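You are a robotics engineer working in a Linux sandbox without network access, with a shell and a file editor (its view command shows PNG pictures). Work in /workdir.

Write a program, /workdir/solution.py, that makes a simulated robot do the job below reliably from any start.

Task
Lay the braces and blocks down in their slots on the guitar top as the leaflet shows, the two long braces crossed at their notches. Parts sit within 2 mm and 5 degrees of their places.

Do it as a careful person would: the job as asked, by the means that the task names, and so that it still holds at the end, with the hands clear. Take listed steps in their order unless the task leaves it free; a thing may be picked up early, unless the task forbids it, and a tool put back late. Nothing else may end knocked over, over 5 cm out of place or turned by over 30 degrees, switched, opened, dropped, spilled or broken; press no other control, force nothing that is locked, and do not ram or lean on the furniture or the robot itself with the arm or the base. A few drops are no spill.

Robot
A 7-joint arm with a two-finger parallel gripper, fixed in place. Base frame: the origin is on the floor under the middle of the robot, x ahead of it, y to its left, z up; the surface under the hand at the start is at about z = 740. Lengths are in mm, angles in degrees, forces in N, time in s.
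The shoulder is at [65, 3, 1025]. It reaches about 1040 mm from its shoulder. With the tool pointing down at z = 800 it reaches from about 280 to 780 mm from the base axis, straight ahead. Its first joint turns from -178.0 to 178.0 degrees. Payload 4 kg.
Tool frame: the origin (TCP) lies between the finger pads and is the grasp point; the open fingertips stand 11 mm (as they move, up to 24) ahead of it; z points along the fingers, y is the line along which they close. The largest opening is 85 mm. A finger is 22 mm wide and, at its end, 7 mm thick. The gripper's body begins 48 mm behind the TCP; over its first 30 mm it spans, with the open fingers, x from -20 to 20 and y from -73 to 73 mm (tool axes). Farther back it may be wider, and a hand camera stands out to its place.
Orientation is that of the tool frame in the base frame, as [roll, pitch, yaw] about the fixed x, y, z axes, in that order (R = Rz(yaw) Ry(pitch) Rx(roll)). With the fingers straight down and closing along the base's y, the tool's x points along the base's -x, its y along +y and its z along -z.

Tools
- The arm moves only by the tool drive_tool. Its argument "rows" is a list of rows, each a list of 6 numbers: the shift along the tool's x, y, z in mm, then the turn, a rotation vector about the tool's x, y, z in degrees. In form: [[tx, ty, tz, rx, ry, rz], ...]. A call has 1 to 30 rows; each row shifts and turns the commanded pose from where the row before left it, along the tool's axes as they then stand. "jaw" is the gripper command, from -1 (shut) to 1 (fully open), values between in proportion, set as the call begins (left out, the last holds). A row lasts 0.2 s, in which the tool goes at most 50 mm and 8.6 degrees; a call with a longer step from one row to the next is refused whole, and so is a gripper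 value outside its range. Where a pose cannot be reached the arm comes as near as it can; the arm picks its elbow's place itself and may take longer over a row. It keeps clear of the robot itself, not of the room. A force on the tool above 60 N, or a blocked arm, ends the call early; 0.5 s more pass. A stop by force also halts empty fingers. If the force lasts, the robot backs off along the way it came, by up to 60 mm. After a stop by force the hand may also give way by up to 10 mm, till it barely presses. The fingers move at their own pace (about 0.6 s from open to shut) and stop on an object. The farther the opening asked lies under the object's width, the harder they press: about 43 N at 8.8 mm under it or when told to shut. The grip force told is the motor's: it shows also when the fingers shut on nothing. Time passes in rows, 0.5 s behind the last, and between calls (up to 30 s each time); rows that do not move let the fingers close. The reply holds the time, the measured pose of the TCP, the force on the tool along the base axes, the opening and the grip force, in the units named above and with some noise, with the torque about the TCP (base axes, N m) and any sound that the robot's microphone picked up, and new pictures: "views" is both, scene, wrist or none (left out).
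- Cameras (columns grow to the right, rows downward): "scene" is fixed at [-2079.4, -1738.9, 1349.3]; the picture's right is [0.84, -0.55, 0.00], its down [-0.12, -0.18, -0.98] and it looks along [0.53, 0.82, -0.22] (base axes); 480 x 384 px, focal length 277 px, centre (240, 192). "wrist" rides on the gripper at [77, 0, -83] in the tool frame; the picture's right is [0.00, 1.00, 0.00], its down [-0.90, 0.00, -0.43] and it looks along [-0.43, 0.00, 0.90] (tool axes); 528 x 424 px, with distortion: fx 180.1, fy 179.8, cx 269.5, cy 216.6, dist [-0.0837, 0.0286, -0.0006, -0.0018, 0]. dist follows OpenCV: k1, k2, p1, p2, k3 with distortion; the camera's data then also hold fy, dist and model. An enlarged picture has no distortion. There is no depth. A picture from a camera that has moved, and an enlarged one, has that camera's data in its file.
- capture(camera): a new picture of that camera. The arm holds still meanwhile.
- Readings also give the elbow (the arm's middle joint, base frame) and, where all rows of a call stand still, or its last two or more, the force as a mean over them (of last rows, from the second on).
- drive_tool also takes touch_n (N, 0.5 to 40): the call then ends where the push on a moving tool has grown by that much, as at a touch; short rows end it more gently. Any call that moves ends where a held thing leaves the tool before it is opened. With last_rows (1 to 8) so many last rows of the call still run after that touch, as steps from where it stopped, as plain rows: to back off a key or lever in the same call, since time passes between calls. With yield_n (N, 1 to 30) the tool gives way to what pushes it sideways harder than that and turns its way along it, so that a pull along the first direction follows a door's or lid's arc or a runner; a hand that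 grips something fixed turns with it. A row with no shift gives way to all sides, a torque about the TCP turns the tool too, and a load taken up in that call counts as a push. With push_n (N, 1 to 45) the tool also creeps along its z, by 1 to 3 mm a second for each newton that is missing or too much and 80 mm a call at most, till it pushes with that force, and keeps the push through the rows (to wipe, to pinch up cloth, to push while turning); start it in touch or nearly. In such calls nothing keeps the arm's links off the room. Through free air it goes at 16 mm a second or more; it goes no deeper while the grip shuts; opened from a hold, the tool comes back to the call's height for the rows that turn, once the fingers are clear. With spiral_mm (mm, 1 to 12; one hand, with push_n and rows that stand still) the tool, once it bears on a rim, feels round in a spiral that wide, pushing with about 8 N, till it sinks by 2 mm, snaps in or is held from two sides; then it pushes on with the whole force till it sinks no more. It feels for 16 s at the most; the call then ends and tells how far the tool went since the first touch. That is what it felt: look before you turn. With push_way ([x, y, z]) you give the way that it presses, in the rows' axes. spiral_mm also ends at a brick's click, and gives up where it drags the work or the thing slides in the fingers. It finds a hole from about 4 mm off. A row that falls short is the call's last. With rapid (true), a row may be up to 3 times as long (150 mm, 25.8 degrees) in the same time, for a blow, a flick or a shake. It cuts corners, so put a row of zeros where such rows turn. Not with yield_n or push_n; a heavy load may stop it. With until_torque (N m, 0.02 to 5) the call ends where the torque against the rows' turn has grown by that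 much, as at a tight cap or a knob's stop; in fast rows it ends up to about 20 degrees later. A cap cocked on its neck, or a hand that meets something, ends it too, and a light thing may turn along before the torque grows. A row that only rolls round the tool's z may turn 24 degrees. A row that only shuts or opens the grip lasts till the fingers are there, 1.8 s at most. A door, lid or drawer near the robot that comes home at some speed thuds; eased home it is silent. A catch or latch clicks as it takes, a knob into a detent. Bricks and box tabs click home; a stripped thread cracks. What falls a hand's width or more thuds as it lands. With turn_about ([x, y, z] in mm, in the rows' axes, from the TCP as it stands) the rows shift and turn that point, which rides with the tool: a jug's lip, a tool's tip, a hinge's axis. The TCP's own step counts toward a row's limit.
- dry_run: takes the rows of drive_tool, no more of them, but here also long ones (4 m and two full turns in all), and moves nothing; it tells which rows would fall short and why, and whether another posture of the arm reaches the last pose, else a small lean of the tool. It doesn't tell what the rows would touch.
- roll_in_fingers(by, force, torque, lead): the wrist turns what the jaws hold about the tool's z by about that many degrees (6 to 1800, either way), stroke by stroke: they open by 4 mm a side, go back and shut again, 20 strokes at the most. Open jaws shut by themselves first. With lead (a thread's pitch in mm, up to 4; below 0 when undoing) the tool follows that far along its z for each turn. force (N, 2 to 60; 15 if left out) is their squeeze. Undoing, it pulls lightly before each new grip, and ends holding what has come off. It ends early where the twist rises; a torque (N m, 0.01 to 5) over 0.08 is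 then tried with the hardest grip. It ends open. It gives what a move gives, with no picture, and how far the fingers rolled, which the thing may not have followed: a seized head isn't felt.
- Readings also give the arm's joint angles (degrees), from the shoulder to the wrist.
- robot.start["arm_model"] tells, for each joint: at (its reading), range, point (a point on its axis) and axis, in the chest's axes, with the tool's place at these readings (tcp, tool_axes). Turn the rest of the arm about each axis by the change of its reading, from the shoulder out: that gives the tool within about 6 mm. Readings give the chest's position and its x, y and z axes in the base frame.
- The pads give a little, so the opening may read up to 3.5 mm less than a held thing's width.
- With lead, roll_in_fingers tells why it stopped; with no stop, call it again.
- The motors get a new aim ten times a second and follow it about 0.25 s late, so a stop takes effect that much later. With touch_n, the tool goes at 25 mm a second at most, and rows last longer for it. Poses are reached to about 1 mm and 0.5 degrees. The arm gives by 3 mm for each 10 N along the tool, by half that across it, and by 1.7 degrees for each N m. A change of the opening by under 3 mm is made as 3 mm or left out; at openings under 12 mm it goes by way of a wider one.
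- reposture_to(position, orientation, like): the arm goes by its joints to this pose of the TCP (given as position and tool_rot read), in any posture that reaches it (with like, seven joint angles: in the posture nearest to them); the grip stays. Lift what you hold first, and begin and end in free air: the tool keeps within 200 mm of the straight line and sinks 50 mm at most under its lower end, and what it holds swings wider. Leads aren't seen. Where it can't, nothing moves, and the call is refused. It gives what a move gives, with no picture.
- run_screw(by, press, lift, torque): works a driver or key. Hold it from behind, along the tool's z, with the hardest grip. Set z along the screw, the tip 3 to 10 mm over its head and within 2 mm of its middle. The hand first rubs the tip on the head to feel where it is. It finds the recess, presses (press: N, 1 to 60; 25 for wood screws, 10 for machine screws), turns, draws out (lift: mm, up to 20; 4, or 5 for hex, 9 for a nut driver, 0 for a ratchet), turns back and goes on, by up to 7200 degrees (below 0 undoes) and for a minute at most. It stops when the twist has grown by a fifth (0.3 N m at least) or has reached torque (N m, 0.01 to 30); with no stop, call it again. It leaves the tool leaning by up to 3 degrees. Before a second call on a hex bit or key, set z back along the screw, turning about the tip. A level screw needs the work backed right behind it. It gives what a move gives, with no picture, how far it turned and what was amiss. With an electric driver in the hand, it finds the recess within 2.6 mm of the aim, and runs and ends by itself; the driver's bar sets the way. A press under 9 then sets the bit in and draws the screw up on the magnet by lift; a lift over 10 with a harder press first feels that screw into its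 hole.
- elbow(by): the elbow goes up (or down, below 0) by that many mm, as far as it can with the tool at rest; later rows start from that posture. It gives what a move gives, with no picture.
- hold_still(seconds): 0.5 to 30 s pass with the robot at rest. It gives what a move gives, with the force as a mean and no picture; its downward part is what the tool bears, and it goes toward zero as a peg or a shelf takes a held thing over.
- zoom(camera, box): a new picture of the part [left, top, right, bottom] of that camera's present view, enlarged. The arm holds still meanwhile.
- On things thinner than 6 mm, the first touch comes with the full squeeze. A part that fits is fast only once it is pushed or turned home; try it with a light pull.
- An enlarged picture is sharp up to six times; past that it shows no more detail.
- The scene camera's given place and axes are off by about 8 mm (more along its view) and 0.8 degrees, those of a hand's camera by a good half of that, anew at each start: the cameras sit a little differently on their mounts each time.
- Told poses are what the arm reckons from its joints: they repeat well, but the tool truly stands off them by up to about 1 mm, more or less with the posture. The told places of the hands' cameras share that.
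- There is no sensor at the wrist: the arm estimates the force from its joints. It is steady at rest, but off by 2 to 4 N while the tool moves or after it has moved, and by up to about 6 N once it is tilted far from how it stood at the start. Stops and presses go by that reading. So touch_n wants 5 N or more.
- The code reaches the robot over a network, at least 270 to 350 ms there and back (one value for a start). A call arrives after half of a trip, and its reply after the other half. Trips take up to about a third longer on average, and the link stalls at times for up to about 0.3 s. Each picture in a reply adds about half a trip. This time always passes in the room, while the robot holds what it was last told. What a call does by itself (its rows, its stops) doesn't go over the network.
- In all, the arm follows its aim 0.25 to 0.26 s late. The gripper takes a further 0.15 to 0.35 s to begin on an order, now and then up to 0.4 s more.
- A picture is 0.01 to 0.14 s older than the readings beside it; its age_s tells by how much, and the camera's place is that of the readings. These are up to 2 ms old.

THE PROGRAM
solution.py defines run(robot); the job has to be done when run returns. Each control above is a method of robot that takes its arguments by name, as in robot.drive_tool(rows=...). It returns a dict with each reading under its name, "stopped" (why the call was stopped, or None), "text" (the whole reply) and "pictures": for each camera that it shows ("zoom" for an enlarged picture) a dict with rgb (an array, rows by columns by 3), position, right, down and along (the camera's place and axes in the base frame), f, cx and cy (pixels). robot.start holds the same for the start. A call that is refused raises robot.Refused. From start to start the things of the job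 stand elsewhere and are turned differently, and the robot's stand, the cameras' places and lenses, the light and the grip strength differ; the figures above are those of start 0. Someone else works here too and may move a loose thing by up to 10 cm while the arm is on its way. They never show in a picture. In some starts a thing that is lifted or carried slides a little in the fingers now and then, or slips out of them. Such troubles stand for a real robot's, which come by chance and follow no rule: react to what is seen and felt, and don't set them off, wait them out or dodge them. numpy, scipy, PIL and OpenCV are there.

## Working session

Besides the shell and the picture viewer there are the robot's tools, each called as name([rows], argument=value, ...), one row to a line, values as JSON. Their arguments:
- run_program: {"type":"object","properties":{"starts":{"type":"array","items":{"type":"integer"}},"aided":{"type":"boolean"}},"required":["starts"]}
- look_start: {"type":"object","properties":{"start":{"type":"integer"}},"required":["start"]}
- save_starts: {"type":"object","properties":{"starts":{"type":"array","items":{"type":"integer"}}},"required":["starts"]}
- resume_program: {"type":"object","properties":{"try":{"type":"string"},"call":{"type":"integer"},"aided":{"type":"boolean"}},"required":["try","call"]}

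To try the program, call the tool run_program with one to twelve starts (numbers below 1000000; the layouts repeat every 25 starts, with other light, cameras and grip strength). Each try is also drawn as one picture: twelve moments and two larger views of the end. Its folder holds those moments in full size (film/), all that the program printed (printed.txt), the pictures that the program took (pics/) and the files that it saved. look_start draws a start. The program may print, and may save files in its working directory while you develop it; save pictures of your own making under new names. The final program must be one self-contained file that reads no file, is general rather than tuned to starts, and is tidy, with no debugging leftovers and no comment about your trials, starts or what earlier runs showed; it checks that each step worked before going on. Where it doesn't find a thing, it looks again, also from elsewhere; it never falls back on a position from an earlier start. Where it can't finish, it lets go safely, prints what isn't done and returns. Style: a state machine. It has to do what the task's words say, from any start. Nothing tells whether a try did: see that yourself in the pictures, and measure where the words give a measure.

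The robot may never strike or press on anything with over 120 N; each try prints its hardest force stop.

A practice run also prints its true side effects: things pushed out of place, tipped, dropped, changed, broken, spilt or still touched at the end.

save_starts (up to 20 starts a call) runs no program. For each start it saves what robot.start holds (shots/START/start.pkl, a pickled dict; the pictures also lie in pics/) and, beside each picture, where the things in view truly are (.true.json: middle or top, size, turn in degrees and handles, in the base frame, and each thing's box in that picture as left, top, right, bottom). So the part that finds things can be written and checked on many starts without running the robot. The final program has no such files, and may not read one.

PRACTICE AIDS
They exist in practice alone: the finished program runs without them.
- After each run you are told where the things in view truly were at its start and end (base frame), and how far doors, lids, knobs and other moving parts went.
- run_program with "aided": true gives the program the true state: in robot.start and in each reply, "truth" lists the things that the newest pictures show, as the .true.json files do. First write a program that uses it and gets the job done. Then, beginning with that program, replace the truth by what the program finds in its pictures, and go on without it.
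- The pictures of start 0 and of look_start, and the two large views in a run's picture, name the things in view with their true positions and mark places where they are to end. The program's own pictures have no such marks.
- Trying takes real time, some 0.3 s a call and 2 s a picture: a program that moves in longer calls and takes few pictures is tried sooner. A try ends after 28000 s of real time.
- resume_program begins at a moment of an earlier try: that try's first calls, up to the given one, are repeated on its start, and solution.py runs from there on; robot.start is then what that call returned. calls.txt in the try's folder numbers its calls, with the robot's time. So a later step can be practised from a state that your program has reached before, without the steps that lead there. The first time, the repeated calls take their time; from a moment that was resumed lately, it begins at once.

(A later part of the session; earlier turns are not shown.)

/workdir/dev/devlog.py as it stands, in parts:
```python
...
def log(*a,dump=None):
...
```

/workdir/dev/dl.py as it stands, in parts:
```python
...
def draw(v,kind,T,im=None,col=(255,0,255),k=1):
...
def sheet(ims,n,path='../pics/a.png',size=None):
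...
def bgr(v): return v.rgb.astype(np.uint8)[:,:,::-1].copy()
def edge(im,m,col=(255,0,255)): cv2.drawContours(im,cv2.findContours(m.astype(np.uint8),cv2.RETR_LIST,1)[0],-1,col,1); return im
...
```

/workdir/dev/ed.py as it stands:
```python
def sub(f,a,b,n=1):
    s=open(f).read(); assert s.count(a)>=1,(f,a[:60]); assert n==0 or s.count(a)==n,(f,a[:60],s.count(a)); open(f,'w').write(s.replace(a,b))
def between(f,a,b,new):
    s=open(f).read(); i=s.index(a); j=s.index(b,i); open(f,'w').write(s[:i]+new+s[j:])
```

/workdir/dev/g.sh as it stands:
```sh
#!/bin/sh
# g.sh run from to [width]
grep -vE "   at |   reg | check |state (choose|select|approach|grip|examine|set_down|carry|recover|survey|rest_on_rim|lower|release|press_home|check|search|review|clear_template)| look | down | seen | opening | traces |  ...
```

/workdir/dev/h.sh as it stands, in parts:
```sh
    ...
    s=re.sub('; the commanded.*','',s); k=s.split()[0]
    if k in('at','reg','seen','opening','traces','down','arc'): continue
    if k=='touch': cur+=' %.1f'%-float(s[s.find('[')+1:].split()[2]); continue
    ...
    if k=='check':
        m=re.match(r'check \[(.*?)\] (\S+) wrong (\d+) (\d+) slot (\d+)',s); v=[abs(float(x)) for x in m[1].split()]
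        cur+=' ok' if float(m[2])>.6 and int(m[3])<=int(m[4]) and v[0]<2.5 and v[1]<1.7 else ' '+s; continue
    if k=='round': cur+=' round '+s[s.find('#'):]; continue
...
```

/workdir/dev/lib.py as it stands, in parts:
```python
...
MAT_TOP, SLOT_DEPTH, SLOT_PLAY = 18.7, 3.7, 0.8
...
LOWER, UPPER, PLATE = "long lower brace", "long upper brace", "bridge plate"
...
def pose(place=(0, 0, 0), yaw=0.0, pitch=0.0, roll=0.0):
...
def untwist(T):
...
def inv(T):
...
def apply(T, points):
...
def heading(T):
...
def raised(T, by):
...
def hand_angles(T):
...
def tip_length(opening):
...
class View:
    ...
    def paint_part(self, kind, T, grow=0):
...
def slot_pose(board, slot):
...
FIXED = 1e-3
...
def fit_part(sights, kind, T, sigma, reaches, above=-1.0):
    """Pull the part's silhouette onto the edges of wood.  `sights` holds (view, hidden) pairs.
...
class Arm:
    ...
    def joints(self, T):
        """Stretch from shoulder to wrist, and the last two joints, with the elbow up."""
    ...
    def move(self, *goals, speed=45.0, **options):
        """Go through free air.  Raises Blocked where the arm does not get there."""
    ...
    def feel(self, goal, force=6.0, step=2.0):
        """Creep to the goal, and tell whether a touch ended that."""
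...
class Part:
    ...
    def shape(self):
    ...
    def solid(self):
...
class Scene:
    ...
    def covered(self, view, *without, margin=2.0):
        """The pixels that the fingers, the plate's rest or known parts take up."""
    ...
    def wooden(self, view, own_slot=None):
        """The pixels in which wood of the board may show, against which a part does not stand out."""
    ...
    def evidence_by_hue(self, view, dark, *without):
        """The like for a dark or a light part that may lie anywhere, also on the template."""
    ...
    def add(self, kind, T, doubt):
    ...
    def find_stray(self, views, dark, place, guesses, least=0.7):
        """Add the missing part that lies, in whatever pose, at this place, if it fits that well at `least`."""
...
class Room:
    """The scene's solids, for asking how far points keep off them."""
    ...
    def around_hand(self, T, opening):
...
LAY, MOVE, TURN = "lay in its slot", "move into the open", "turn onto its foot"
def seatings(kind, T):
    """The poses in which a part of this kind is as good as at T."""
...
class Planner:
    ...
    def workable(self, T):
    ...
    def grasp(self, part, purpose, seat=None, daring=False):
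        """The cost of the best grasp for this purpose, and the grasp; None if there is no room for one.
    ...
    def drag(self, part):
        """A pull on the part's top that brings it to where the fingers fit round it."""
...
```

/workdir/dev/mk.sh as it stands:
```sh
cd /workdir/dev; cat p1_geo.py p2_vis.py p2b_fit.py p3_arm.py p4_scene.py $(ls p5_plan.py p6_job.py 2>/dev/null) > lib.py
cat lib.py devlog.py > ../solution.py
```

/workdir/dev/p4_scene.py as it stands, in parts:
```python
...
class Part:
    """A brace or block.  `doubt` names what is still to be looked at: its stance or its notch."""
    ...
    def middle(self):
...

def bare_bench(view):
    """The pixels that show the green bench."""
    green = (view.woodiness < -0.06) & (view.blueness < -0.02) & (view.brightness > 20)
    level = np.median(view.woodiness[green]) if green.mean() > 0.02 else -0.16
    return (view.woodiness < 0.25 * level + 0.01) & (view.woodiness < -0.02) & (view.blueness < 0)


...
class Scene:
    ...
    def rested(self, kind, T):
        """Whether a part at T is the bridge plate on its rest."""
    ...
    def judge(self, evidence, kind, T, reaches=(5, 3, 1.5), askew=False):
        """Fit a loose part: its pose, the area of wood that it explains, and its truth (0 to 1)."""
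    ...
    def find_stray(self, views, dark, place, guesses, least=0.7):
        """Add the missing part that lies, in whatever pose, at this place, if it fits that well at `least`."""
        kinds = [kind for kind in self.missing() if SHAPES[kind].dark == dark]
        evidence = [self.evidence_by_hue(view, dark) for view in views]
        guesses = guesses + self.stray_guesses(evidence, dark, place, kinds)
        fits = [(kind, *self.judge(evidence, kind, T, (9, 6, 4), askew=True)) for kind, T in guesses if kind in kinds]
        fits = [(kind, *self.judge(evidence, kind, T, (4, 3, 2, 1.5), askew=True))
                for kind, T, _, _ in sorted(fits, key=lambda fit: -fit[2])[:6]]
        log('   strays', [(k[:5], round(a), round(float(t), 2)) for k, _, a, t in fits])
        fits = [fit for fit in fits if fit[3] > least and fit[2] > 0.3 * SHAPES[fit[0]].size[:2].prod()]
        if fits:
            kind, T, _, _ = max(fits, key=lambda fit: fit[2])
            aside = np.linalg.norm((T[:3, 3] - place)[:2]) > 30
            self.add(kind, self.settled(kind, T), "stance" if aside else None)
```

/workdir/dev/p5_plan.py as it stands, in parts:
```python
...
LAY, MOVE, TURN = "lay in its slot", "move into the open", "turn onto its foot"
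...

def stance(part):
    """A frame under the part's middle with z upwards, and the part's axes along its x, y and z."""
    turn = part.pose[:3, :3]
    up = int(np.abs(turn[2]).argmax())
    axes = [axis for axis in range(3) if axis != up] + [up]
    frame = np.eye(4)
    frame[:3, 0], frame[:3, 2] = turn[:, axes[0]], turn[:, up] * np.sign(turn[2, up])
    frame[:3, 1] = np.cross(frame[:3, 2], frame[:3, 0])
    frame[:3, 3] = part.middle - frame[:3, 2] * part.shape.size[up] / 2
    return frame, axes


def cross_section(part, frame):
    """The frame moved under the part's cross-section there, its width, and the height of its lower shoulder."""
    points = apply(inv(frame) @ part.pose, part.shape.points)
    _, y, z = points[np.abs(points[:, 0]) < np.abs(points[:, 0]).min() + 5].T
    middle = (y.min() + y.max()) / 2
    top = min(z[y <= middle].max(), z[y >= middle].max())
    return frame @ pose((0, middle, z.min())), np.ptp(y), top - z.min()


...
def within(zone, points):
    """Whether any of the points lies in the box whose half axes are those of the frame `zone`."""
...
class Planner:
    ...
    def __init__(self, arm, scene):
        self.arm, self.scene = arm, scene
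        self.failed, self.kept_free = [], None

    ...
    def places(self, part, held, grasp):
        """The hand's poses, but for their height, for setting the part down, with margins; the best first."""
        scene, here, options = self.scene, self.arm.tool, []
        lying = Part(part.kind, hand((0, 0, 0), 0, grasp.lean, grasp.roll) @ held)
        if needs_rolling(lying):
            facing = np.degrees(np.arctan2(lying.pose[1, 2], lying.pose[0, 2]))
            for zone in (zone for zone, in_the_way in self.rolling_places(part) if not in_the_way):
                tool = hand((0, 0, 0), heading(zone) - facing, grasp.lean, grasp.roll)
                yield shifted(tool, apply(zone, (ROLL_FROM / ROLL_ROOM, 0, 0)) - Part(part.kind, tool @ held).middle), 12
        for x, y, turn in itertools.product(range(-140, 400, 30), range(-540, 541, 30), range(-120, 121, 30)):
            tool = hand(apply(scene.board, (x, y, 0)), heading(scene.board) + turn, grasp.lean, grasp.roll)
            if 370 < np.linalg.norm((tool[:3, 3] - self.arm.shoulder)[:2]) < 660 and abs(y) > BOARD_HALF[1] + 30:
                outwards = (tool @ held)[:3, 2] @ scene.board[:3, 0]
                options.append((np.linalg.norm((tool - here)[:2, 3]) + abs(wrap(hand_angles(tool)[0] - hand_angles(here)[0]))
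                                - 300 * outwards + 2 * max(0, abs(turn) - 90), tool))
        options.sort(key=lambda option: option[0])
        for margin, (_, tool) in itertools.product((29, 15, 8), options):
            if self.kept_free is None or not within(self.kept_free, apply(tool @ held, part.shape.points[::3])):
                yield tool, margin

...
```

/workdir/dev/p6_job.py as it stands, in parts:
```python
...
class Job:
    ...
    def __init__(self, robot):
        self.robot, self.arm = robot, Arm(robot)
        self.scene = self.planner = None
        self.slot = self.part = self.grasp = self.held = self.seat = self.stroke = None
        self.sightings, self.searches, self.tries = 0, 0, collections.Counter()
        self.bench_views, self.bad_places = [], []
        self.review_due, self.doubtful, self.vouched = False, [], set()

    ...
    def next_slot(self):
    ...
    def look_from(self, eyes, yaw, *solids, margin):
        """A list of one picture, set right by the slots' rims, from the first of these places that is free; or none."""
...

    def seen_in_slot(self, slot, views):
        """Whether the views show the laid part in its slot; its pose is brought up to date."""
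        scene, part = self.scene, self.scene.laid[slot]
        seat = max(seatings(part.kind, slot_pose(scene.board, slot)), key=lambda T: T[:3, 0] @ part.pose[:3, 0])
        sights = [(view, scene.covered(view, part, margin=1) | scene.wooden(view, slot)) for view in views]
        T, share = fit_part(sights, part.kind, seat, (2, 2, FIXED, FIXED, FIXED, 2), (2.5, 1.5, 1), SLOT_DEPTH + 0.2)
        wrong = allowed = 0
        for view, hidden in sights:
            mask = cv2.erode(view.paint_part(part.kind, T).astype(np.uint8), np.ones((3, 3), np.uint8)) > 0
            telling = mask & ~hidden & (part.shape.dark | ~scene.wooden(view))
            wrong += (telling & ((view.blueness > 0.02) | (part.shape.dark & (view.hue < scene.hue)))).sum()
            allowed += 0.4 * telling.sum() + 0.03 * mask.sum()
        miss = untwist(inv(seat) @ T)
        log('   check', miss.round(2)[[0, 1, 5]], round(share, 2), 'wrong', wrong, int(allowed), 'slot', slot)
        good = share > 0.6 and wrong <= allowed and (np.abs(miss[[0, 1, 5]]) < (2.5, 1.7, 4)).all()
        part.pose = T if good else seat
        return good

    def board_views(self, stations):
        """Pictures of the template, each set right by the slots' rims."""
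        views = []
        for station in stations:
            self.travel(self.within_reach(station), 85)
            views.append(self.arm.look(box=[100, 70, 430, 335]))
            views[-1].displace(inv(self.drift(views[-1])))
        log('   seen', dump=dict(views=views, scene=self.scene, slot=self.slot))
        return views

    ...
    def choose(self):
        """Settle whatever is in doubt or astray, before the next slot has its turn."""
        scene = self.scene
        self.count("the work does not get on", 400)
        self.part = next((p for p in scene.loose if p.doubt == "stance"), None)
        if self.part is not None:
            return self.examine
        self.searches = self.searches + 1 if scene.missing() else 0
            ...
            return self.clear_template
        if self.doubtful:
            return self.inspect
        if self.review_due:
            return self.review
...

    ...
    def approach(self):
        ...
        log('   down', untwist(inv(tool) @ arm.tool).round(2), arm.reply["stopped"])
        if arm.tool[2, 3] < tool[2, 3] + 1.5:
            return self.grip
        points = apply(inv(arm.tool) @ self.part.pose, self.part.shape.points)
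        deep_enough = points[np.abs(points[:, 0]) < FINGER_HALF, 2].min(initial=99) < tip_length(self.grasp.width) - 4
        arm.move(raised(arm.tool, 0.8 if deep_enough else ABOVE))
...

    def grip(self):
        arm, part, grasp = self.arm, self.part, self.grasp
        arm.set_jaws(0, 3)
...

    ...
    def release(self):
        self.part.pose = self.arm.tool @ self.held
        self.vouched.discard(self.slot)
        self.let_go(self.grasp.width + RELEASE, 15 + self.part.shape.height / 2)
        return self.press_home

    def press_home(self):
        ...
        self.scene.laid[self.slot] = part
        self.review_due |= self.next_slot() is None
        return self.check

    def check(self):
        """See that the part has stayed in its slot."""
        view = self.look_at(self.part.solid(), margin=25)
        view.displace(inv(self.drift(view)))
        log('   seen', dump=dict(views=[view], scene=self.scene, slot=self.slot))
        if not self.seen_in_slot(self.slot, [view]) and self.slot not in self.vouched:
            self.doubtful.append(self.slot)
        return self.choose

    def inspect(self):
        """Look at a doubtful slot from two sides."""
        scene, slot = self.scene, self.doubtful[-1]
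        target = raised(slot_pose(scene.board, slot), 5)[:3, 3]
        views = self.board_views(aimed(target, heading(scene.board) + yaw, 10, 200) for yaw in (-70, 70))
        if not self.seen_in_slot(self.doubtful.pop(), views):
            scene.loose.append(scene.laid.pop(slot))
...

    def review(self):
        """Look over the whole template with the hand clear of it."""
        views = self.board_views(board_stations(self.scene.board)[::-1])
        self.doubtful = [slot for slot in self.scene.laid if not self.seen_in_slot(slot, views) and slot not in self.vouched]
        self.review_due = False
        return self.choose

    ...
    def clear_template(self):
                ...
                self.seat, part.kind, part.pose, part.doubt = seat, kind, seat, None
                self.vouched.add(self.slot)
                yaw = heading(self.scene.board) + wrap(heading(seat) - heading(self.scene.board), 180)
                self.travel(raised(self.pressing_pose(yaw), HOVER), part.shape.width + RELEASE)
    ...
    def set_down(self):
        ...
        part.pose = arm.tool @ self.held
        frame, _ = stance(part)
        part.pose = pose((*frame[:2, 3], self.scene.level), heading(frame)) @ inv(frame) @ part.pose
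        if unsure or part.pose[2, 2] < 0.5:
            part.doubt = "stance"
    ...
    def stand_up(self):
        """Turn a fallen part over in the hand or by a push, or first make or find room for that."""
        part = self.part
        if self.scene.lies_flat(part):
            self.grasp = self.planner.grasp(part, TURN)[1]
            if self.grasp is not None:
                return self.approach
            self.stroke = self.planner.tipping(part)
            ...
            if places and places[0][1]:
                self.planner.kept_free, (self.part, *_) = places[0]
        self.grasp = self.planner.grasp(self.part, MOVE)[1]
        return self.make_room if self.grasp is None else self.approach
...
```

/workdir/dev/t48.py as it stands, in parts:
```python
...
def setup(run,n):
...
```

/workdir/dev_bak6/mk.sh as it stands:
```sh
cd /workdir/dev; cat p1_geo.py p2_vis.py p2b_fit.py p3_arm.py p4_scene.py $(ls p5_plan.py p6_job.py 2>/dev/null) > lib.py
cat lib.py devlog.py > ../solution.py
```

```bash
cd /workdir/dev; cp -r /workdir/dev /workdir/dev_bak7 2>/dev/null; cat > e9.py <<'E'
from ed import *
f='p6_job.py'
between(f,'    def seen_in_slot(self','    def board_views(self','''    def seen_in_slot(self, slot, views):
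        """Whether the views show the laid part in its slot, both ends down; its pose is brought up to date."""
        scene, part = self.scene, self.scene.laid[slot]
        seat = max(seatings(part.kind, slot_pose(scene.board, slot)), key=lambda T: T[:3, 0] @ part.pose[:3, 0])
        sights = [(view, scene.covered(view, part, margin=1) | scene.wooden(view, slot)) for view in views]
        T, share = fit_part(sights, part.kind, seat, (2, 2, 2, 4, 300 / part.shape.length, 2), (3.5, 2.5, 1.5, 1),
                            SLOT_DEPTH + 0.2)
        wrong = allowed = 0
        for view, hidden in sights:
            mask = cv2.erode(view.paint_part(part.kind, T).astype(np.uint8), np.ones((3, 3), np.uint8)) > 0
            telling = mask & ~hidden & (part.shape.dark | ~scene.wooden(view))
            wrong += (telling & ((view.blueness > 0.02) | (part.shape.dark & (view.hue < scene.hue)))).sum()
            allowed += 0.4 * telling.sum() + 0.03 * mask.sum()
        along, across, up, _, pitch, turn = untwist(inv(seat) @ T)
        higher_end = up + abs(np.radians(pitch)) * part.shape.length / 2
        log('   check', np.round([along, across, turn], 2), round(share, 2), 'wrong', wrong, int(allowed), 'slot', slot, 'end', round(higher_end, 1), len(views))
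        good = share > 0.6 and wrong <= allowed and higher_end < 2.3 and (np.abs([along, across, turn]) < (2.5, 1.7, 4)).all()
        part.pose = seat @ pose((along, across, 0), turn) if good else seat
        return good

''')
between(f,'    def check(self','    def review(self','''    def check(self):
        """See from both sides that a part has stayed in its slot.  After three doubts, the touch alone counts."""
        scene, slot = self.scene, self.unchecked.pop()
        part, yaw, views = scene.laid[slot], hand_angles(self.arm.tool)[0], []
        for side in (1, -1):
            eyes = [apply(part.pose, (0, side * aside, 165 + part.shape.length / 4)) for aside in (85, 60, 30)]
            views += self.look_from(eyes, yaw, part.solid(), margin=25)
        log('   seen', dump=dict(views=views, scene=self.scene, slot=slot))
        if not self.seen_in_slot(slot, views) and self.tries["doubts", slot] < 3:
            self.tries["doubts", slot] += 1
            scene.loose.append(scene.laid.pop(slot))
            part.doubt = "stance"
        return self.choose

''')
sub(f,'''        self.doubtful = [slot for slot in self.scene.laid if not self.seen_in_slot(slot, views) and slot not in self.vouched]
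''','''        self.unchecked = [slot for slot in self.scene.laid if not self.seen_in_slot(slot, views)]
''')
sub(f,"self.review_due, self.doubtful, self.vouched = False, [], set()","self.review_due, self.unchecked = False, []")
sub(f,"        self.vouched.discard(self.slot)\n","")
sub(f,"                self.vouched.add(self.slot)\n","")
sub(f,"""        if self.doubtful:
            return self.inspect
""","""        if self.unchecked:
            return self.check
""")
sub(f,"""        self.review_due |= self.next_slot() is None
        return self.check
""","""        self.unchecked.append(self.slot)
        self.review_due |= self.next_slot() is None
        return self.check
""")
E
python3 e9.py; grep -n "doubtful\|vouched\|unchecked" p6_job.py; cat t51.py; sed -i "s/if k in('at','reg','seen','opening','traces','down','arc'): continue/if k in('at','reg','seen','opening','traces','down','arc'): continue\n    if k=='sink': cur+=' s%s:%s'%(s.split()[2],('%.1f'%-float(s[s.find('[')+1:].split()[2]))); continue/" h.sh; sed -i "s/cur+=' ok' if float/cur+=' ok'+s.split()[-2] if float/; s/and v\[1\]<1.7 else/and v[1]<1.7 and float(s.split()[-2])<2.3 else/" h.sh; sh mk.sh
```

```text
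40:        self.review_due, self.unchecked = False, []
350:        if self.unchecked:
536:        self.unchecked.append(self.slot)
542:        scene, slot = self.scene, self.unchecked.pop()
557:        self.unchecked = [slot for slot in self.scene.laid if not self.seen_in_slot(slot, views)]
from t48 import *
run,n,kind=sys.argv[1:4]
D,S,a,P=setup(run,n)
np.set_printoptions(suppress=True,precision=1,linewidth=160)
for p in S.loose:
    if p.kind==kind:
        print('part',untwist(inv(S.board)@p.pose).round(1))
        for q in S.parts(p):
            d=np.linalg.norm(apply(q.pose,q.shape.points)[:,None]-apply(p.pose,p.shape.points),axis=2).min()
            if d<40: print('   near',q.kind,round(d,1),untwist(inv(S.board)@q.pose).round())
        print('   fixtures',Room(S,*S.loose).clearance(apply(raised(p.pose,.5),p.shape.points)))
        for purpose in (LAY,MOVE):
            c,g=P.grasp(p,purpose,slot_pose(S.board,int(sys.argv[4])))
            if g:
                L=inv(p.pose)@g.tool; print('  ',purpose,round(c,1),g[1:-1],np.round(hand_angles(L)),'tips',[apply(L,(x,y,tip_length(g.width))).round(1) for y in (-g.width/2,g.width/2) for x in (-11,11)])
```

```bash
cd /workdir/dev; cat > t66.py <<'E'
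from t48 import *
D,S,a,P=setup('049_start1',67)
for p in S.loose: print(p.kind,untwist(inv(S.board)@p.pose).round(1))
print(S.bounds)
ims=[]
for v in D['views']:
    im=bgr(v)
    for p in S.loose: draw(v,p.kind,p.pose,im)
    ims.append(im)
sheet(ims,2)
E
python3 t66.py; grep -n "#67" -A25 ../runs/049_start1/log.txt | cut -c1-200 | grep -v " at \|touch" | head -40
```

```text
tone bar [ -53.2 -226.8   -0.    -0.    -0.    -0.7]
long lower brace [ -27.3 -256.5   -0.    -0.     0.     1.7]
long lower brace [-37.2 267.4  -0.    0.    0.    5.1]
neck block [ 266.3 -381.    -0.    -0.     0.   154.5]
tail block [ -59.7 -505.2   -0.     0.     0.   100.7]
[[-205.5 -595. ]
 [ 490.5  602. ]]
497: 872.7    look [0.08 0.61 0.1 ] 1.0  #67
498- 879.9    down [ 0.22 -0.62 -0.12  0.   -0.   -0.3 ] None 
499- 879.9 state grip 
500- 882.0    grip 8.8 31.7 [-1.4, -0.4, 1.5] 
501- 882.0 state set_down 
504- 893.8 state choose 
505- 893.8 state select 
506- 893.8 state make_room 
507- 893.8 state approach 
509- 897.0    look [-0.39  0.69 -0.17] 1.0  #68
510- 904.1    down [ 0.26  0.09 -0.09 -0.1   0.1  -0.17] None 
511- 904.1 state grip 
512- 906.1    grip 8.8 31.6 [-2.9, -0.5, -0.7] 
513- 906.1 state set_down 
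516- 917.7 state choose 
517- 917.7 state select 
518- 917.7 state make_room 
519- 917.7 state approach 
521- 920.4    look [-0.19 -0.03 -0.14] 1.0  #69
522- 927.6    down [-0.55 -0.4  -0.2   0.3   0.    0.26] None 
```

```bash
cd /workdir/dev; cat > t66.py <<'E'
from t48 import *
D,S,a,P=setup('049_start1',67)
p=S.loose[0]
print(P.drag(p))
S.loose.pop(1)
def bs(part,options):
    room=Room(S,part); options=list(options); print(len(options))
    for w,st in sorted(options,key=lambda o:-o[0])[:12]: print('  ',round(w,1),untwist(inv(S.board)@st.start).round(1)[:3],(st.end-st.start)[:3,3].round(),[round(room.around_hand(T,0),1) for T in st[:2]],[np.round(a.joints(T)) for T in st[:2]],[P.workable(T) for T in st[:2]])
print(P.drag(p))
P.best_stroke=bs; P.drag(p)
print(apply(inv(S.board),a.shoulder))
E
python3 t66.py; ./h.sh 049_start1 780 900 | sed 's/ ih #[0-9]* \[[^]]*\]\( -\?[0-9]* tilt [01]\)\?//g' | cut -c1-260
```

```text
None
Stroke(start=array([[ 9.99900189e-01, -1.41283788e-02,  0.00000000e+00,
         3.99501245e+02],
       [-1.41283788e-02, -9.99900189e-01,  0.00000000e+00,
        -2.43469327e+02],
       [ 0.00000000e+00,  0.00000000e+00, -1.00000000e+00,
         7.76980173e+02],
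       [ 0.00000000e+00,  0.00000000e+00,  0.00000000e+00,
         1.00000000e+00]]), end=array([[ 9.99900189e-01, -1.41283788e-02,  0.00000000e+00,
         3.99049137e+02],
       [-1.41283788e-02, -9.99900189e-01,  0.00000000e+00,
        -2.75466133e+02],
       [ 0.00000000e+00,  0.00000000e+00, -1.00000000e+00,
         7.73980173e+02],
       [ 0.00000000e+00,  0.00000000e+00,  0.00000000e+00,
         1.00000000e+00]]), arc=[], result=array([[ 9.99900189e-01,  1.41283788e-02, -6.31558846e-09,
         3.99125430e+02],
       [-1.41283788e-02,  9.99900189e-01,  1.66771416e-08,
        -2.70066672e+02],
       [ 6.55057907e-09, -1.65862480e-08,  1.00000000e+00,
         7.39680173e+02],
       [ 0.00000000e+00,  0.00000000e+00,  0.00000000e+00,
         1.00000000e+00]]))
384
   19.0 [ -53.2 -227.8   37.3] [ -0. -32.  -3.] [np.float64(1.0), np.float64(19.9)] [array([424.,  31.,  35.]), array([442.,  33.,  38.])] [np.True_, np.True_]
   19.0 [ -53.2 -227.8   37.3] [ -0. -32.  -3.] [np.float64(1.0), np.float64(22.2)] [array([424.,  31., 125.]), array([442.,  33., 128.])] [np.True_, np.True_]
   19.0 [ -53.2 -227.8   37.3] [ -0. -32.  -3.] [np.float64(1.0), np.float64(20.2)] [array([ 424.,   31., -145.]), array([ 442.,   33., -142.])] [np.True_, np.True_]
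   19.0 [ -53.2 -227.8   37.3] [ -0. -32.  -3.] [np.float64(1.0), np.float64(22.6)] [array([424.,  31., -55.]), array([442.,  33., -52.])] [np.True_, np.True_]
   19.0 [ -53.2 -225.8   37.3] [ -0. -32.  -3.] [np.float64(1.0), np.float64(19.5)] [array([423.,  31.,  35.]), array([441.,  32.,  38.])] [np.True_, np.True_]
   19.0 [ -53.2 -225.8   37.3] [ -0. -32.  -3.] [np.float64(1.0), np.float64(21.2)] [array([423.,  31., 125.]), array([441.,  32., 128.])] [np.True_, np.True_]
   19.0 [ -53.2 -225.8   37.3] [ -0. -32.  -3.] [np.float64(1.0), np.float64(19.5)] [array([ 423.,   31., -145.]), array([ 441.,   32., -142.])] [np.True_, np.True_]
   19.0 [ -53.2 -225.8   37.3] [ -0. -32.  -3.] [np.float64(1.0), np.float64(20.6)] [array([423.,  31., -55.]), array([441.,  32., -52.])] [np.True_, np.True_]
   17.0 [ -53.2 -229.8   37.3] [ -0. -32.  -3.] [np.float64(1.0), np.float64(23.8)] [array([425.,  31., 125.]), array([443.,  33., 129.])] [np.True_, np.True_]
   17.0 [ -53.2 -229.8   37.3] [ -0. -32.  -3.] [np.float64(1.0), np.float64(23.7)] [array([425.,  31., -55.]), array([443.,  33., -51.])] [np.True_, np.True_]
   17.0 [ -53.1 -223.8   37.3] [ -0. -32.  -3.] [np.float64(1.0), np.float64(17.9)] [array([421.,  30.,  35.]), array([440.,  32.,  38.])] [np.True_, np.True_]
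   17.0 [ -53.1 -223.8   37.3] [ -0. -32.  -3.] [np.float64(1.0), np.float64(19.2)] [array([421.,  30., 125.]), array([440.,  32., 128.])] [np.True_, np.True_]
[-393.24136751   17.19949311  285.01982093]Traceback (most recent call last):
  File "<stdin>", line 22, in <module>
ValueError: could not convert string to float: 'slot'
```

```bash
cd /workdir/dev; cat > e9.py <<'E'
from ed import *
f='p6_job.py'
sub(f,"""                self.planner.kept_free, (self.part, *_) = places[0]
""","""                zone, (self.part, *_) = places[0]
                self.planner.kept_free.append(zone)
""")
sub(f,"""        part = self.part

        def gap(other):""","""        part = self.part
        frame, axes = stance(part)
        self.planner.kept_free.append(frame @ np.diag([*part.shape.size[axes[:2]] / 2 + 60, 1000, 1]))

        def gap(other):""")
f='p5_plan.py'
sub(f,"self.failed, self.kept_free = [], None","self.failed, self.kept_free = [], collections.deque(maxlen=2)")
sub(f,"if self.kept_free is None or not within(self.kept_free, apply(tool @ held, part.shape.points[::3])):","if not any(within(zone, apply(tool @ held, part.shape.points[::3])) for zone in self.kept_free):")
E
python3 e9.py; sh mk.sh; python3 - <<'E'
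s=open('h.sh').read()
s=s.replace("m=re.match(r'check","s=s if ' end ' in s else s+' end 0 1'; m=re.match(r'check")
open('h.sh','w').write(s)
E
cat > hh.sh <<'E'
#!/bin/sh
./h.sh "$1" ${2:-0} ${3:-9999} ${4:-130} | sed 's/ ih #[0-9]* \[[^]]*\]\( -\?[0-9]* tilt [0-9]*\)\?//g' | cut -c1-${5:-260}
E
chmod +x hh.sh; ./hh.sh 049_start1 0 880
```

```text
 |find_template |calibrate
42 level 739.680179073066 [-2.95 -3.31 11.07 -0.74 0.25 0.4 ] |survey
65 found 16 [] #1
65 SLOT 0 flat strip cost 0.3 [28, 16, 0, 0] lay [-0. 0. 0] look 1.0 #2 grip 15.9 |rim -0.4 |lower 0.3 |home -0.0 ok0
115 SLOT 1 square cleat cost 0.0 [29, 17, 0, 0] lay [180. 0. 0] look 0.98 #6 grip 16.8 |rim -0.6 |lower -0.3 |home -0.3 ok0
153 SLOT 2 bridge plate cost 3.0 [34, 22, 0, 0] lay [180. -0. -0] look 0.88 #10 grip 22.0
170 TROUBLE stopped in row 11: the held thing left the tool |survey
200 found 13 [] #12 |search round #14 strays 6667 [bridg, 8776, 0.72, brid
241 clear bridge plate [-43. 78. 21. -2. -13. 177] [34. 22. 0. 0] look 1.0 #15 grip 0.0 round #16 strays 6793 [bridg, 8923, 0.72, brid
269 clear bridge plate [-43. 75. 22. -4. -16. 179] [34. 22. 0. 0] look 1.0 #17 grip 0.0 round #18 strays 6839 [bridg, 10355, 0.82, bri
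296 clear bridge plate [-41. 84. 20. 0. 13. 177] [34. 22. 0. 0] look 1.0 #19 grip 0.0 round #20 strays 2024 [bridg, 11121, 0.99, bri
324 clear bridge plate [-28. 2. 20. -0. 7. -163] [34. 22. 0. 0] look 1.0 #21 grip 22.0 |set_down 1.1
355 examined [bridge plate, [0, 0, 1], [0, 1, -0]] #22 |review ok0 ok0
379 SLOT 2 bridge plate cost 2.8 [34, 22, 0, 0] lay [180. 0. 0] look 0.98 #24 grip 22.0 |lower 2.8 |home -0.1 ok0
412 SLOT 3 short brace cost 0.6 [19, 7, 0, 0] lay [180. -0. 0] look 0.99 #28 grip 6.8 |rim 0.0 |lower 1.9 1.0 0.7 |home 2.5 2.4 2.6 2.3 2.3 round #31 strays 106 [short, 848, 0.89, short,
498 clear short brace [-52. 99. 17. -2. 4. 90] [19. 7. 0. 0] look 1.0 #32 grip 6.8 |set_down -0.9
530 examined [short brace, [0, 0, 1], [-1, 0, -1]] #33 |review ok0 ok0 ok0
555 SLOT 3 short brace cost 0.6 [19, 7, 0, 0] lay [-0. 0. 0] look 0.99 #35 grip 6.8 |rim -0.5 |lower 1.3 1.6 0.9 0.0 |home -0.3 ok0
602 SLOT 4 short brace cost 0.7 [19, 7, 0, 0] lay [180. -0. 0] look 0.99 #39 grip 6.8 |rim -0.3 |lower 3.8 -0.3 |home 0.1 ok0
643 SLOT 5 short brace cost 0.3 [19, 7, 0, 0] lay [180. 0. 0] look 1.0 #43 grip 6.8 |rim -0.4 |lower 0.2 |home -0.2 ok0
681 SLOT 6 short brace cost 0.4 [19, 7, 0, 0] lay [0. 0. -0] look 1.0 #47 grip 6.8 |rim -0.2 |lower 0.0 |home 0.2 ok0
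719 SLOT 7 short brace cost 0.4 [19, 7, 0, 0] lay [180. -0. 0] look 0.99 #51 grip 6.8 |rim -0.3 |lower 0.1 |home -0.1 ok0
756 SLOT 8 short brace cost 0.9 [19, 7, 6, 0] lay [0. 6. -0] look 0.99 #55 grip 6.8 |rim -0.2 |lower 0.1 |home 0.2 ok0
794 SLOT 9 thick brace cost 2.1 [24, 12, 0, 0] lay [180. 0. 0] look 1.0 #59 grip 12.0 |rim -0.3 |lower 0.1 |home 0.0 ok0
831 SLOT 10 tone bar cost 0.2 [20, 8, 0, 0] lay [-0. 0. 0] look 0.99 #63 grip 8.0 |rim -0.3 |lower -0.1 |home -0.2 ok0 |make_room look 1.0 #67
```

```bash
cd /workdir/dev; cat > t66.py <<'E'
from t48 import *
D,S,a,P=setup('049_start1',14)
print([(t['name'],apply(inv(S.board),t['centre']).round(1),t.get('tilt'),t.get('yaw')) for t in D['truth'] if 'plate' in t['name']])
S.find_stray(D['views'],D['dark'],D['place'],D['guesses'])
p=S.loose[-1]; print(p.kind,untwist(inv(S.board)@p.pose).round(1), apply(inv(S.board),p.middle).round(1))
ims=[]
for v in D['views']:
    im=bgr(v); draw(v,p.kind,p.pose,im); ims.append(im)
sheet(ims,2)
E
python3 t66.py
```

```text
[('bridge plate', array([-42.1,  77.7,  20.3]), 0, -2.0)]
   strays [('bridg', 8776, 0.72), ('bridg', 8366, 0.69), ('bridg', 8821, 0.71), ('bridg', 8843, 0.71), ('bridg', 6621, 0.67)]
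bridge plate [-43.1  78.3  20.8  -2.2 -13.5 177.4] [-43.2  78.   22.8]
```

View /workdir/pics/a.png

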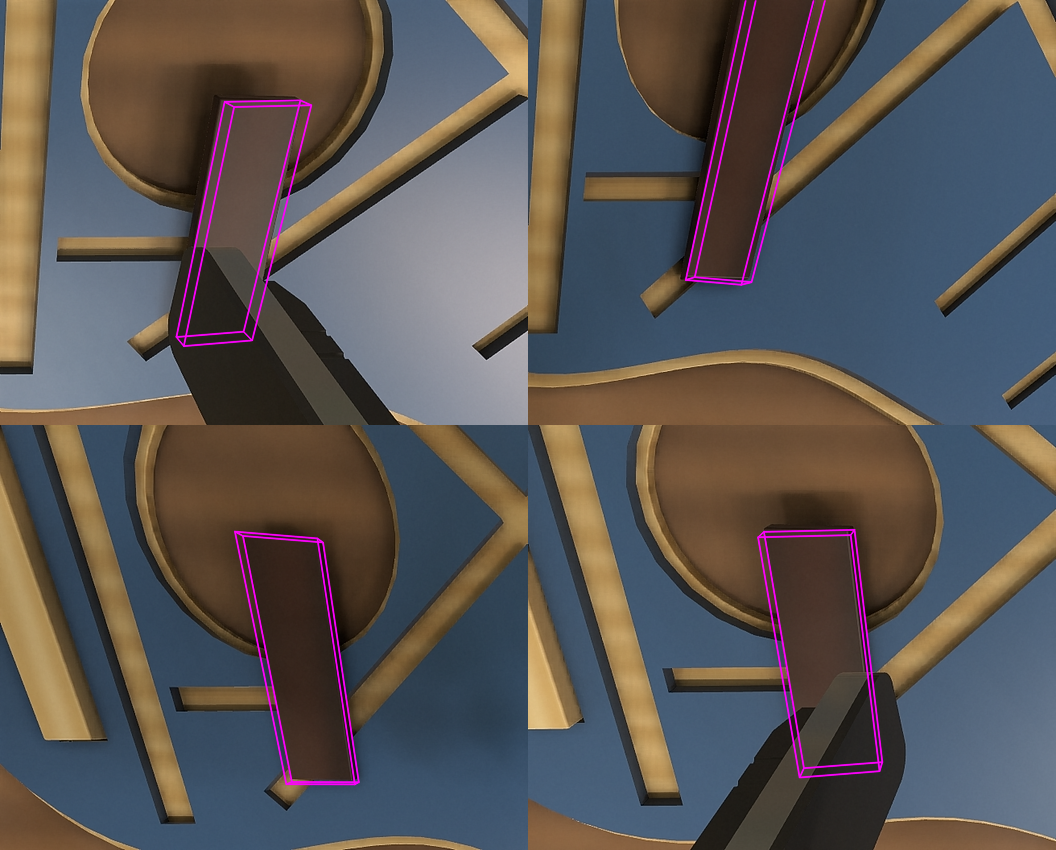

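```bash
cd /workdir/dev; awk '$1>240 && $1<330' ../runs/049_start1/log.txt | grep -v " at \| reg" | cut -c1-220; cat >> t66.py <<'E'
c,g=P.grasp(p,MOVE); L=inv(S.board)@g.tool
print(g[1:],np.round(hand_angles(L)),[apply(L,(x,y,tip_length(g.width))).round(1) for y in (-g.width/2,g.width/2) for x in (-11,11)])
E
python3 t66.py; cat t62.py
```

```text
 240.7    round [409.  61. 760.]  #14
 240.7    strays 6667 [('bridg', 8776, np.float64(0.72)), ('bridg', 8366, np.float64(0.69)), ('bridg', 8843, np.float64(0.71)), ('bridg', 6621, np.float64(0.67))] 
 240.7 state choose 
 240.7 state clear_template 
 240.7    clear bridge plate [-43.  78.  21.  -2. -13. 177.] [34. 22.  0.  0.] 
 240.7 state approach 
 244.7    look [-0. -0.  0.] 1.0  #15
 251.9    down [ 0.33  0.76 -0.26  0.1   0.4  -0.02] None 
 251.9 state grip 
 253.8    grip 0.0 22.2 [-2.0, 2.1, 6.8] 
 257.9 state choose 
 257.9 state examine 
 268.8    round [410.  60. 762.]  #16
 268.8    strays 6793 [('bridg', 8923, np.float64(0.72)), ('bridg', 9043, np.float64(0.73)), ('bridg', 9020, np.float64(0.72)), ('bridg', 8781, np.float64(0.73))] 
 268.8 state choose 
 268.8 state clear_template 
 268.8    clear bridge plate [-43.  75.  22.  -4. -16. 179.] [34. 22.  0.  0.] 
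 268.8 state approach 
 272.5    look [ 0.  0. -0.] 1.0  #17
 279.5    down [-0.09  0.59  0.1   0.1  -0.4  -0.19] None 
 279.5 state grip 
 281.6    grip 0.0 22.1 [0.7, 1.9, 1.5] 
 285.3 state choose 
 285.3 state examine 
 296.5    round [410.  57. 763.]  #18
 296.5    strays 6839 [('bridg', 10355, np.float64(0.82)), ('bridg', 10356, np.float64(0.82)), ('bridg', 10500, np.float64(0.83)), ('bridg', 8728, np.float64(0.66))] 
 296.5 state choose 
 296.5 state clear_template 
 296.5    clear bridge plate [-41.  84.  20.   0.  13. 177.] [34. 22.  0.  0.] 
 296.5 state approach 
 299.9    look [-0.  0.  0.] 1.0  #19
 307.2    down [-0.26  0.   -0.2  -0.1   0.   -0.05] None 
 307.2 state grip 
 309.1    grip 0.0 23.9 [-1.3, -0.5, -0.9] 
 313.1 state choose 
 313.1 state examine 
 324.2    round [412.  67. 762.]  #20
 324.2    strays 2024 [('bridg', 11121, np.float64(0.99)), ('bridg', 11121, np.float64(0.99)), ('bridg', 7373, np.float64(0.69)), ('bridg', 3426, np.float64(0.7))] 
 324.2 state choose 
 324.2 state clear_template 
 324.2    clear bridge plate [ -28.    2.   20.   -0.    7. -163.] [34. 22.  0.  0.] 
 324.2 state approach 
 328.4    look [ 0.  0. -0.] 1.0  #21
[('bridge plate', array([-42.1,  77.7,  20.3]), 0, -2.0)]
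   strays [('bridg', 8776, 0.72), ('bridg', 8366, 0.69), ('bridg', 8821, 0.71), ('bridg', 8843, 0.71), ('bridg', 6621, 0.67)]
bridge plate [-43.1  78.3  20.8  -2.2 -13.5 177.4] [-43.2  78.   22.8]
(np.float64(34.35201766363051), np.float64(22.352017663630512), 0, 0.0, 'move into the open') [-2. -0.  0.] [array([-53.8,  89.6,  20. ]), array([-31.8,  88.8,  20. ]), array([-54.6,  67.3,  20. ]), array([-32.6,  66.5,  20. ])]
from dl import *
import sys,time,lib
from multiprocessing import Pool
lib.log=lambda *a,**k:None
def one(f):
    D=loadd(f); S=D['scene']; P=D['place']
    if not D['truth'] or S.hue is None: return None
    known=[p.middle for p in S.parts()]
    free=[t for t in D['truth'] if t['name'] in KINDS and min([np.linalg.norm(np.array(t['centre'])-m) for m in known]+[99])>5]
    near=[t for t in free if np.linalg.norm(np.array(t['centre'])-P)<KINDS[t['name']][0]/2+15 and SHAPES[t['name']].dark==D['dark']]
    k=len(S.loose); t0=time.time(); S.find_stray(D['views'],D['dark'],P,D['guesses']); dt=time.time()-t0
    out=f[8:-4]+' '+str([(t['name'][:6],t.get('tilt')) for t in near])
    if len(S.loose)==k: return ('MISS' if near else 'none'),out,dt
    p=S.loose[k]; c=[t for t in free if KINDS[t['name']][:3]==KINDS[p.kind][:3]]
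    if not c: return 'FALSE',out+p.kind,dt
    t=min(c,key=lambda t:np.linalg.norm(np.array(t['centre'])-p.middle)); e=np.linalg.norm(np.array(t['centre'])-p.middle)
    tilt=np.degrees(np.arccos(np.clip(p.pose[2,2],-1,1))); et=abs(tilt-t['tilt']) if p.shape.scalloped else min(abs(tilt-t['tilt']),abs(180-tilt-t['tilt']))
    return ('ok' if e<3.5 and et<20 else 'OFF'),out+f' e={e:.1f} tilt {tilt:.0f}',dt
if __name__=='__main__':
    F=[]
    for f in sorted(glob.glob('../runs/0[3-9][0-9]_start*/log.txt')):
        if 'start16' in f: continue
        for l in open(f):
            if ' round ' in l and '#' in l: F.append(f[:-7]+'d%03d.pkl'%int(l.split('#')[1].split()[0]))
    if len(sys.argv)>1: F=[f for f in F if any(a in f for a in sys.argv[1:])]
    F=[f for f in F if 'guesses' in pickle.load(open(f,'rb'))]
    with Pool(2) as p: R=[r for r in p.map(one,F,1) if r]
    print(collections.Counter(r[0] for r in R),'time',np.mean([r[2] for r in R]).round(1),max(r[2] for r in R))
    for r in R:
        if r[0] not in('ok','none'): print(r[0],r[1])
```

```bash
cd /workdir/dev; cat > e9.py <<'E'
from ed import *
f='p6_job.py'
sub(f,"""        if arm.tool[2, 3] < tool[2, 3] + 1.5:
            return self.grip
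""","""        if arm.tool[2, 3] < tool[2, 3] + 1.5:
            off_its_rest = self.part.kind == PLATE and not self.scene.rested(PLATE, self.part.pose)
            return self.feel_ground if off_its_rest else self.grip
""")
sub(f,"""    def grip(self):
""",'''    def feel_ground(self):
        """Feel what a thin part lies on, so that the fingertips close just over that."""
        arm, grasp = self.arm, self.grasp
        if arm.feel(raised(arm.tool, -3), 7, 1):
            growth = tip_length(grasp.width) - tip_length(grasp.opening)
            arm.move(raised(arm.tool, growth + (0.6 if grasp.purpose == LAY else 0.0)))
        return self.grip

    def grip(self):
''')
f='p4_scene.py'
sub(f,"""        log('   strays',""","""        for kind, T, _, _ in sorted(fits, key=lambda fit: -fit[2])[:2]:
            flat = laid_flat(Part(kind, T), self.level + MAT_TOP)
            if abs(flat[2, 3] - T[2, 3]) < 5:
                T, area, truth = self.judge(evidence, kind, flat, (3, 2, 1.5))
                fits.append((kind, T, 1.1 * area, truth))
        log('   strays',""")
# stance moves to the scene part
s=open('p5_plan.py').read(); a=s.index('def stance(part):'); b=s.index('def cross_section(')
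st=s[a:b]; open('p5_plan.py','w').write(s[:a]+s[b:])
sub(f,"def bare_bench(view):",st+'''def laid_flat(part, height):
    """The part's pose if it lay at this height on the face that is most nearly underneath."""
    frame, _ = stance(part)
    return pose((*part.middle[:2], height), heading(frame)) @ inv(frame) @ part.pose


def bare_bench(view):''')
sub('p6_job.py',"""        frame, _ = stance(part)
        part.pose = pose((*frame[:2, 3], self.scene.level), heading(frame)) @ inv(frame) @ part.pose
""","""        part.pose = laid_flat(part, self.scene.level)
""")
E
python3 e9.py; sh mk.sh; python3 t66.py; time python3 t62.py
```

```text
[('bridge plate', array([-42.1,  77.7,  20.3]), 0, -2.0)]
   strays [('bridg', 8776, 0.72), ('bridg', 8366, 0.69), ('bridg', 8821, 0.71), ('bridg', 8843, 0.71), ('bridg', 6621, 0.67), ('bridg', 8635, 0.62), ('bridg', 8635, 0.62)]
bridge plate [-43.1  78.3  20.8  -2.2 -13.5 177.4] [-43.2  78.   22.8]
(np.float64(34.35201766363051), np.float64(22.352017663630512), 0, 0.0, 'move into the open') [-2. -0.  0.] [array([-53.8,  89.6,  20. ]), array([-31.8,  88.8,  20. ]), array([-54.6,  67.3,  20. ]), array([-32.6,  66.5,  20. ])]
Counter({'ok': 86, 'none': 22, 'OFF': 11, 'MISS': 10}) time 1.9 7.736762046813965
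MISS 047_start17/d065 [('short ', 0)]
MISS 047_start17/d071 [('short ', 0)]
MISS 047_start17/d076 [('short ', 0)]
OFF 047_start4/d006 [('thick ', 90)] e=4.0 tilt 32
OFF 049_start11/d060 [('long u', 90)] e=84.3 tilt 151
OFF 049_start11/d065 [('long u', 90)] e=84.2 tilt 151
OFF 049_start11/d070 [('long u', 90)] e=84.0 tilt 151
OFF 049_start11/d075 [('long u', 90)] e=84.4 tilt 151
OFF 049_start11/d080 [('long u', 90)] e=84.0 tilt 151
OFF 049_start11/d085 [('long u', 90)] e=84.0 tilt 151
OFF 049_start11/d090 [('long u', 90)] e=84.2 tilt 152
OFF 049_start11/d095 [('long u', 90)] e=84.1 tilt 151
OFF 049_start11/d100 [('long u', 90)] e=84.0 tilt 151
OFF 049_start11/d105 [('long u', 90)] e=84.3 tilt 151
MISS 049_start11/d110 [('long u', 90)]
MISS 049_start12/d036 [('short ', 61)]
MISS 049_start12/d038 [('short ', 61)]
MISS 049_start12/d041 [('short ', 61)]
MISS 049_start12/d044 [('short ', 61)]
MISS 049_start12/d047 [('short ', 61)]
MISS 049_start12/d050 [('short ', 61)]
real	2m5.571s
user	4m6.557s
sys	0m0.935s
```

```bash
cd /workdir/dev; cat > t67.py <<'E'
from t48 import *
D,S,a,P=setup(sys.argv[1],sys.argv[2])
ims=[]
print(S.hue)
for v in D['views']:
    _,unk,wood,bare=S.evidence_by_hue(v,D['dark'])
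    im=bgr(v); edge(im,wood,(0,255,0)); ims.append(im)
    ims.append(cv2.applyColorMap(np.clip((v.hue-S.hue)*400+128,0,255).astype(np.uint8),cv2.COLORMAP_JET))
sheet(ims,4,size=(396,318))
E
python3 t67.py 049_start1 14
```

```text
0.5326512
```

View /workdir/pics/a.png

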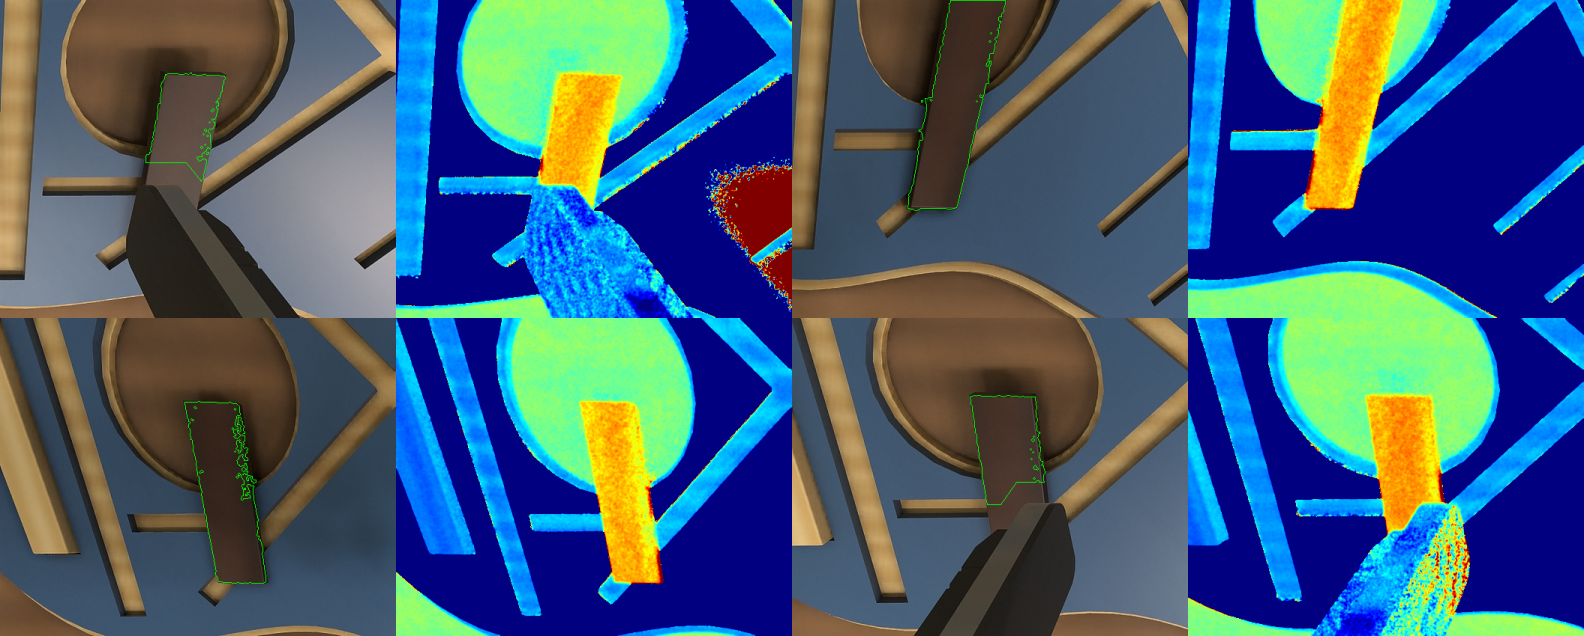

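```bash
cd /workdir/dev; cat > t66.py <<'E'
from t48 import *
D,S,a,P=setup('049_start1',14)
t=[t for t in D['truth'] if 'plate' in t['name']][0]; print(t)
T=pose(np.array(t['centre'])-(0,0,2),t['yaw'])
ev=[S.evidence_by_hue(v,True) for v in D['views']]
for r in((3,2,1.5),(1.5,)):
  T2,ar,tr=S.judge(ev,PLATE,T,r); print(untwist(inv(T)@T2).round(2),ar,tr, fit_part([e[:2] for e in ev],PLATE,T2,[FIXED]*6,(1.5,))[1])
ims=[]
for v in D['views']:
    im=bgr(v); draw(v,PLATE,T2,im); ims.append(im)
sheet(ims,2)
E
python3 t66.py
```

```text
{'name': 'bridge plate', 'centre': [411.0, 60.0, 760.0], 'size': [74.0, 22.0, 4.0], 'yaw': -2.0, 'tilt': 0, 'foot_top_z': [758.0, 763.0]}
[-0.89  0.75  0.    0.   -0.   -0.67] 7020.440556388442 0.5306039348836251 0.2793103448275862
[ 0.08  0.4   0.    0.   -0.   -0.32] 7539.871658862993 0.5874903517045232 0.339041095890411
```

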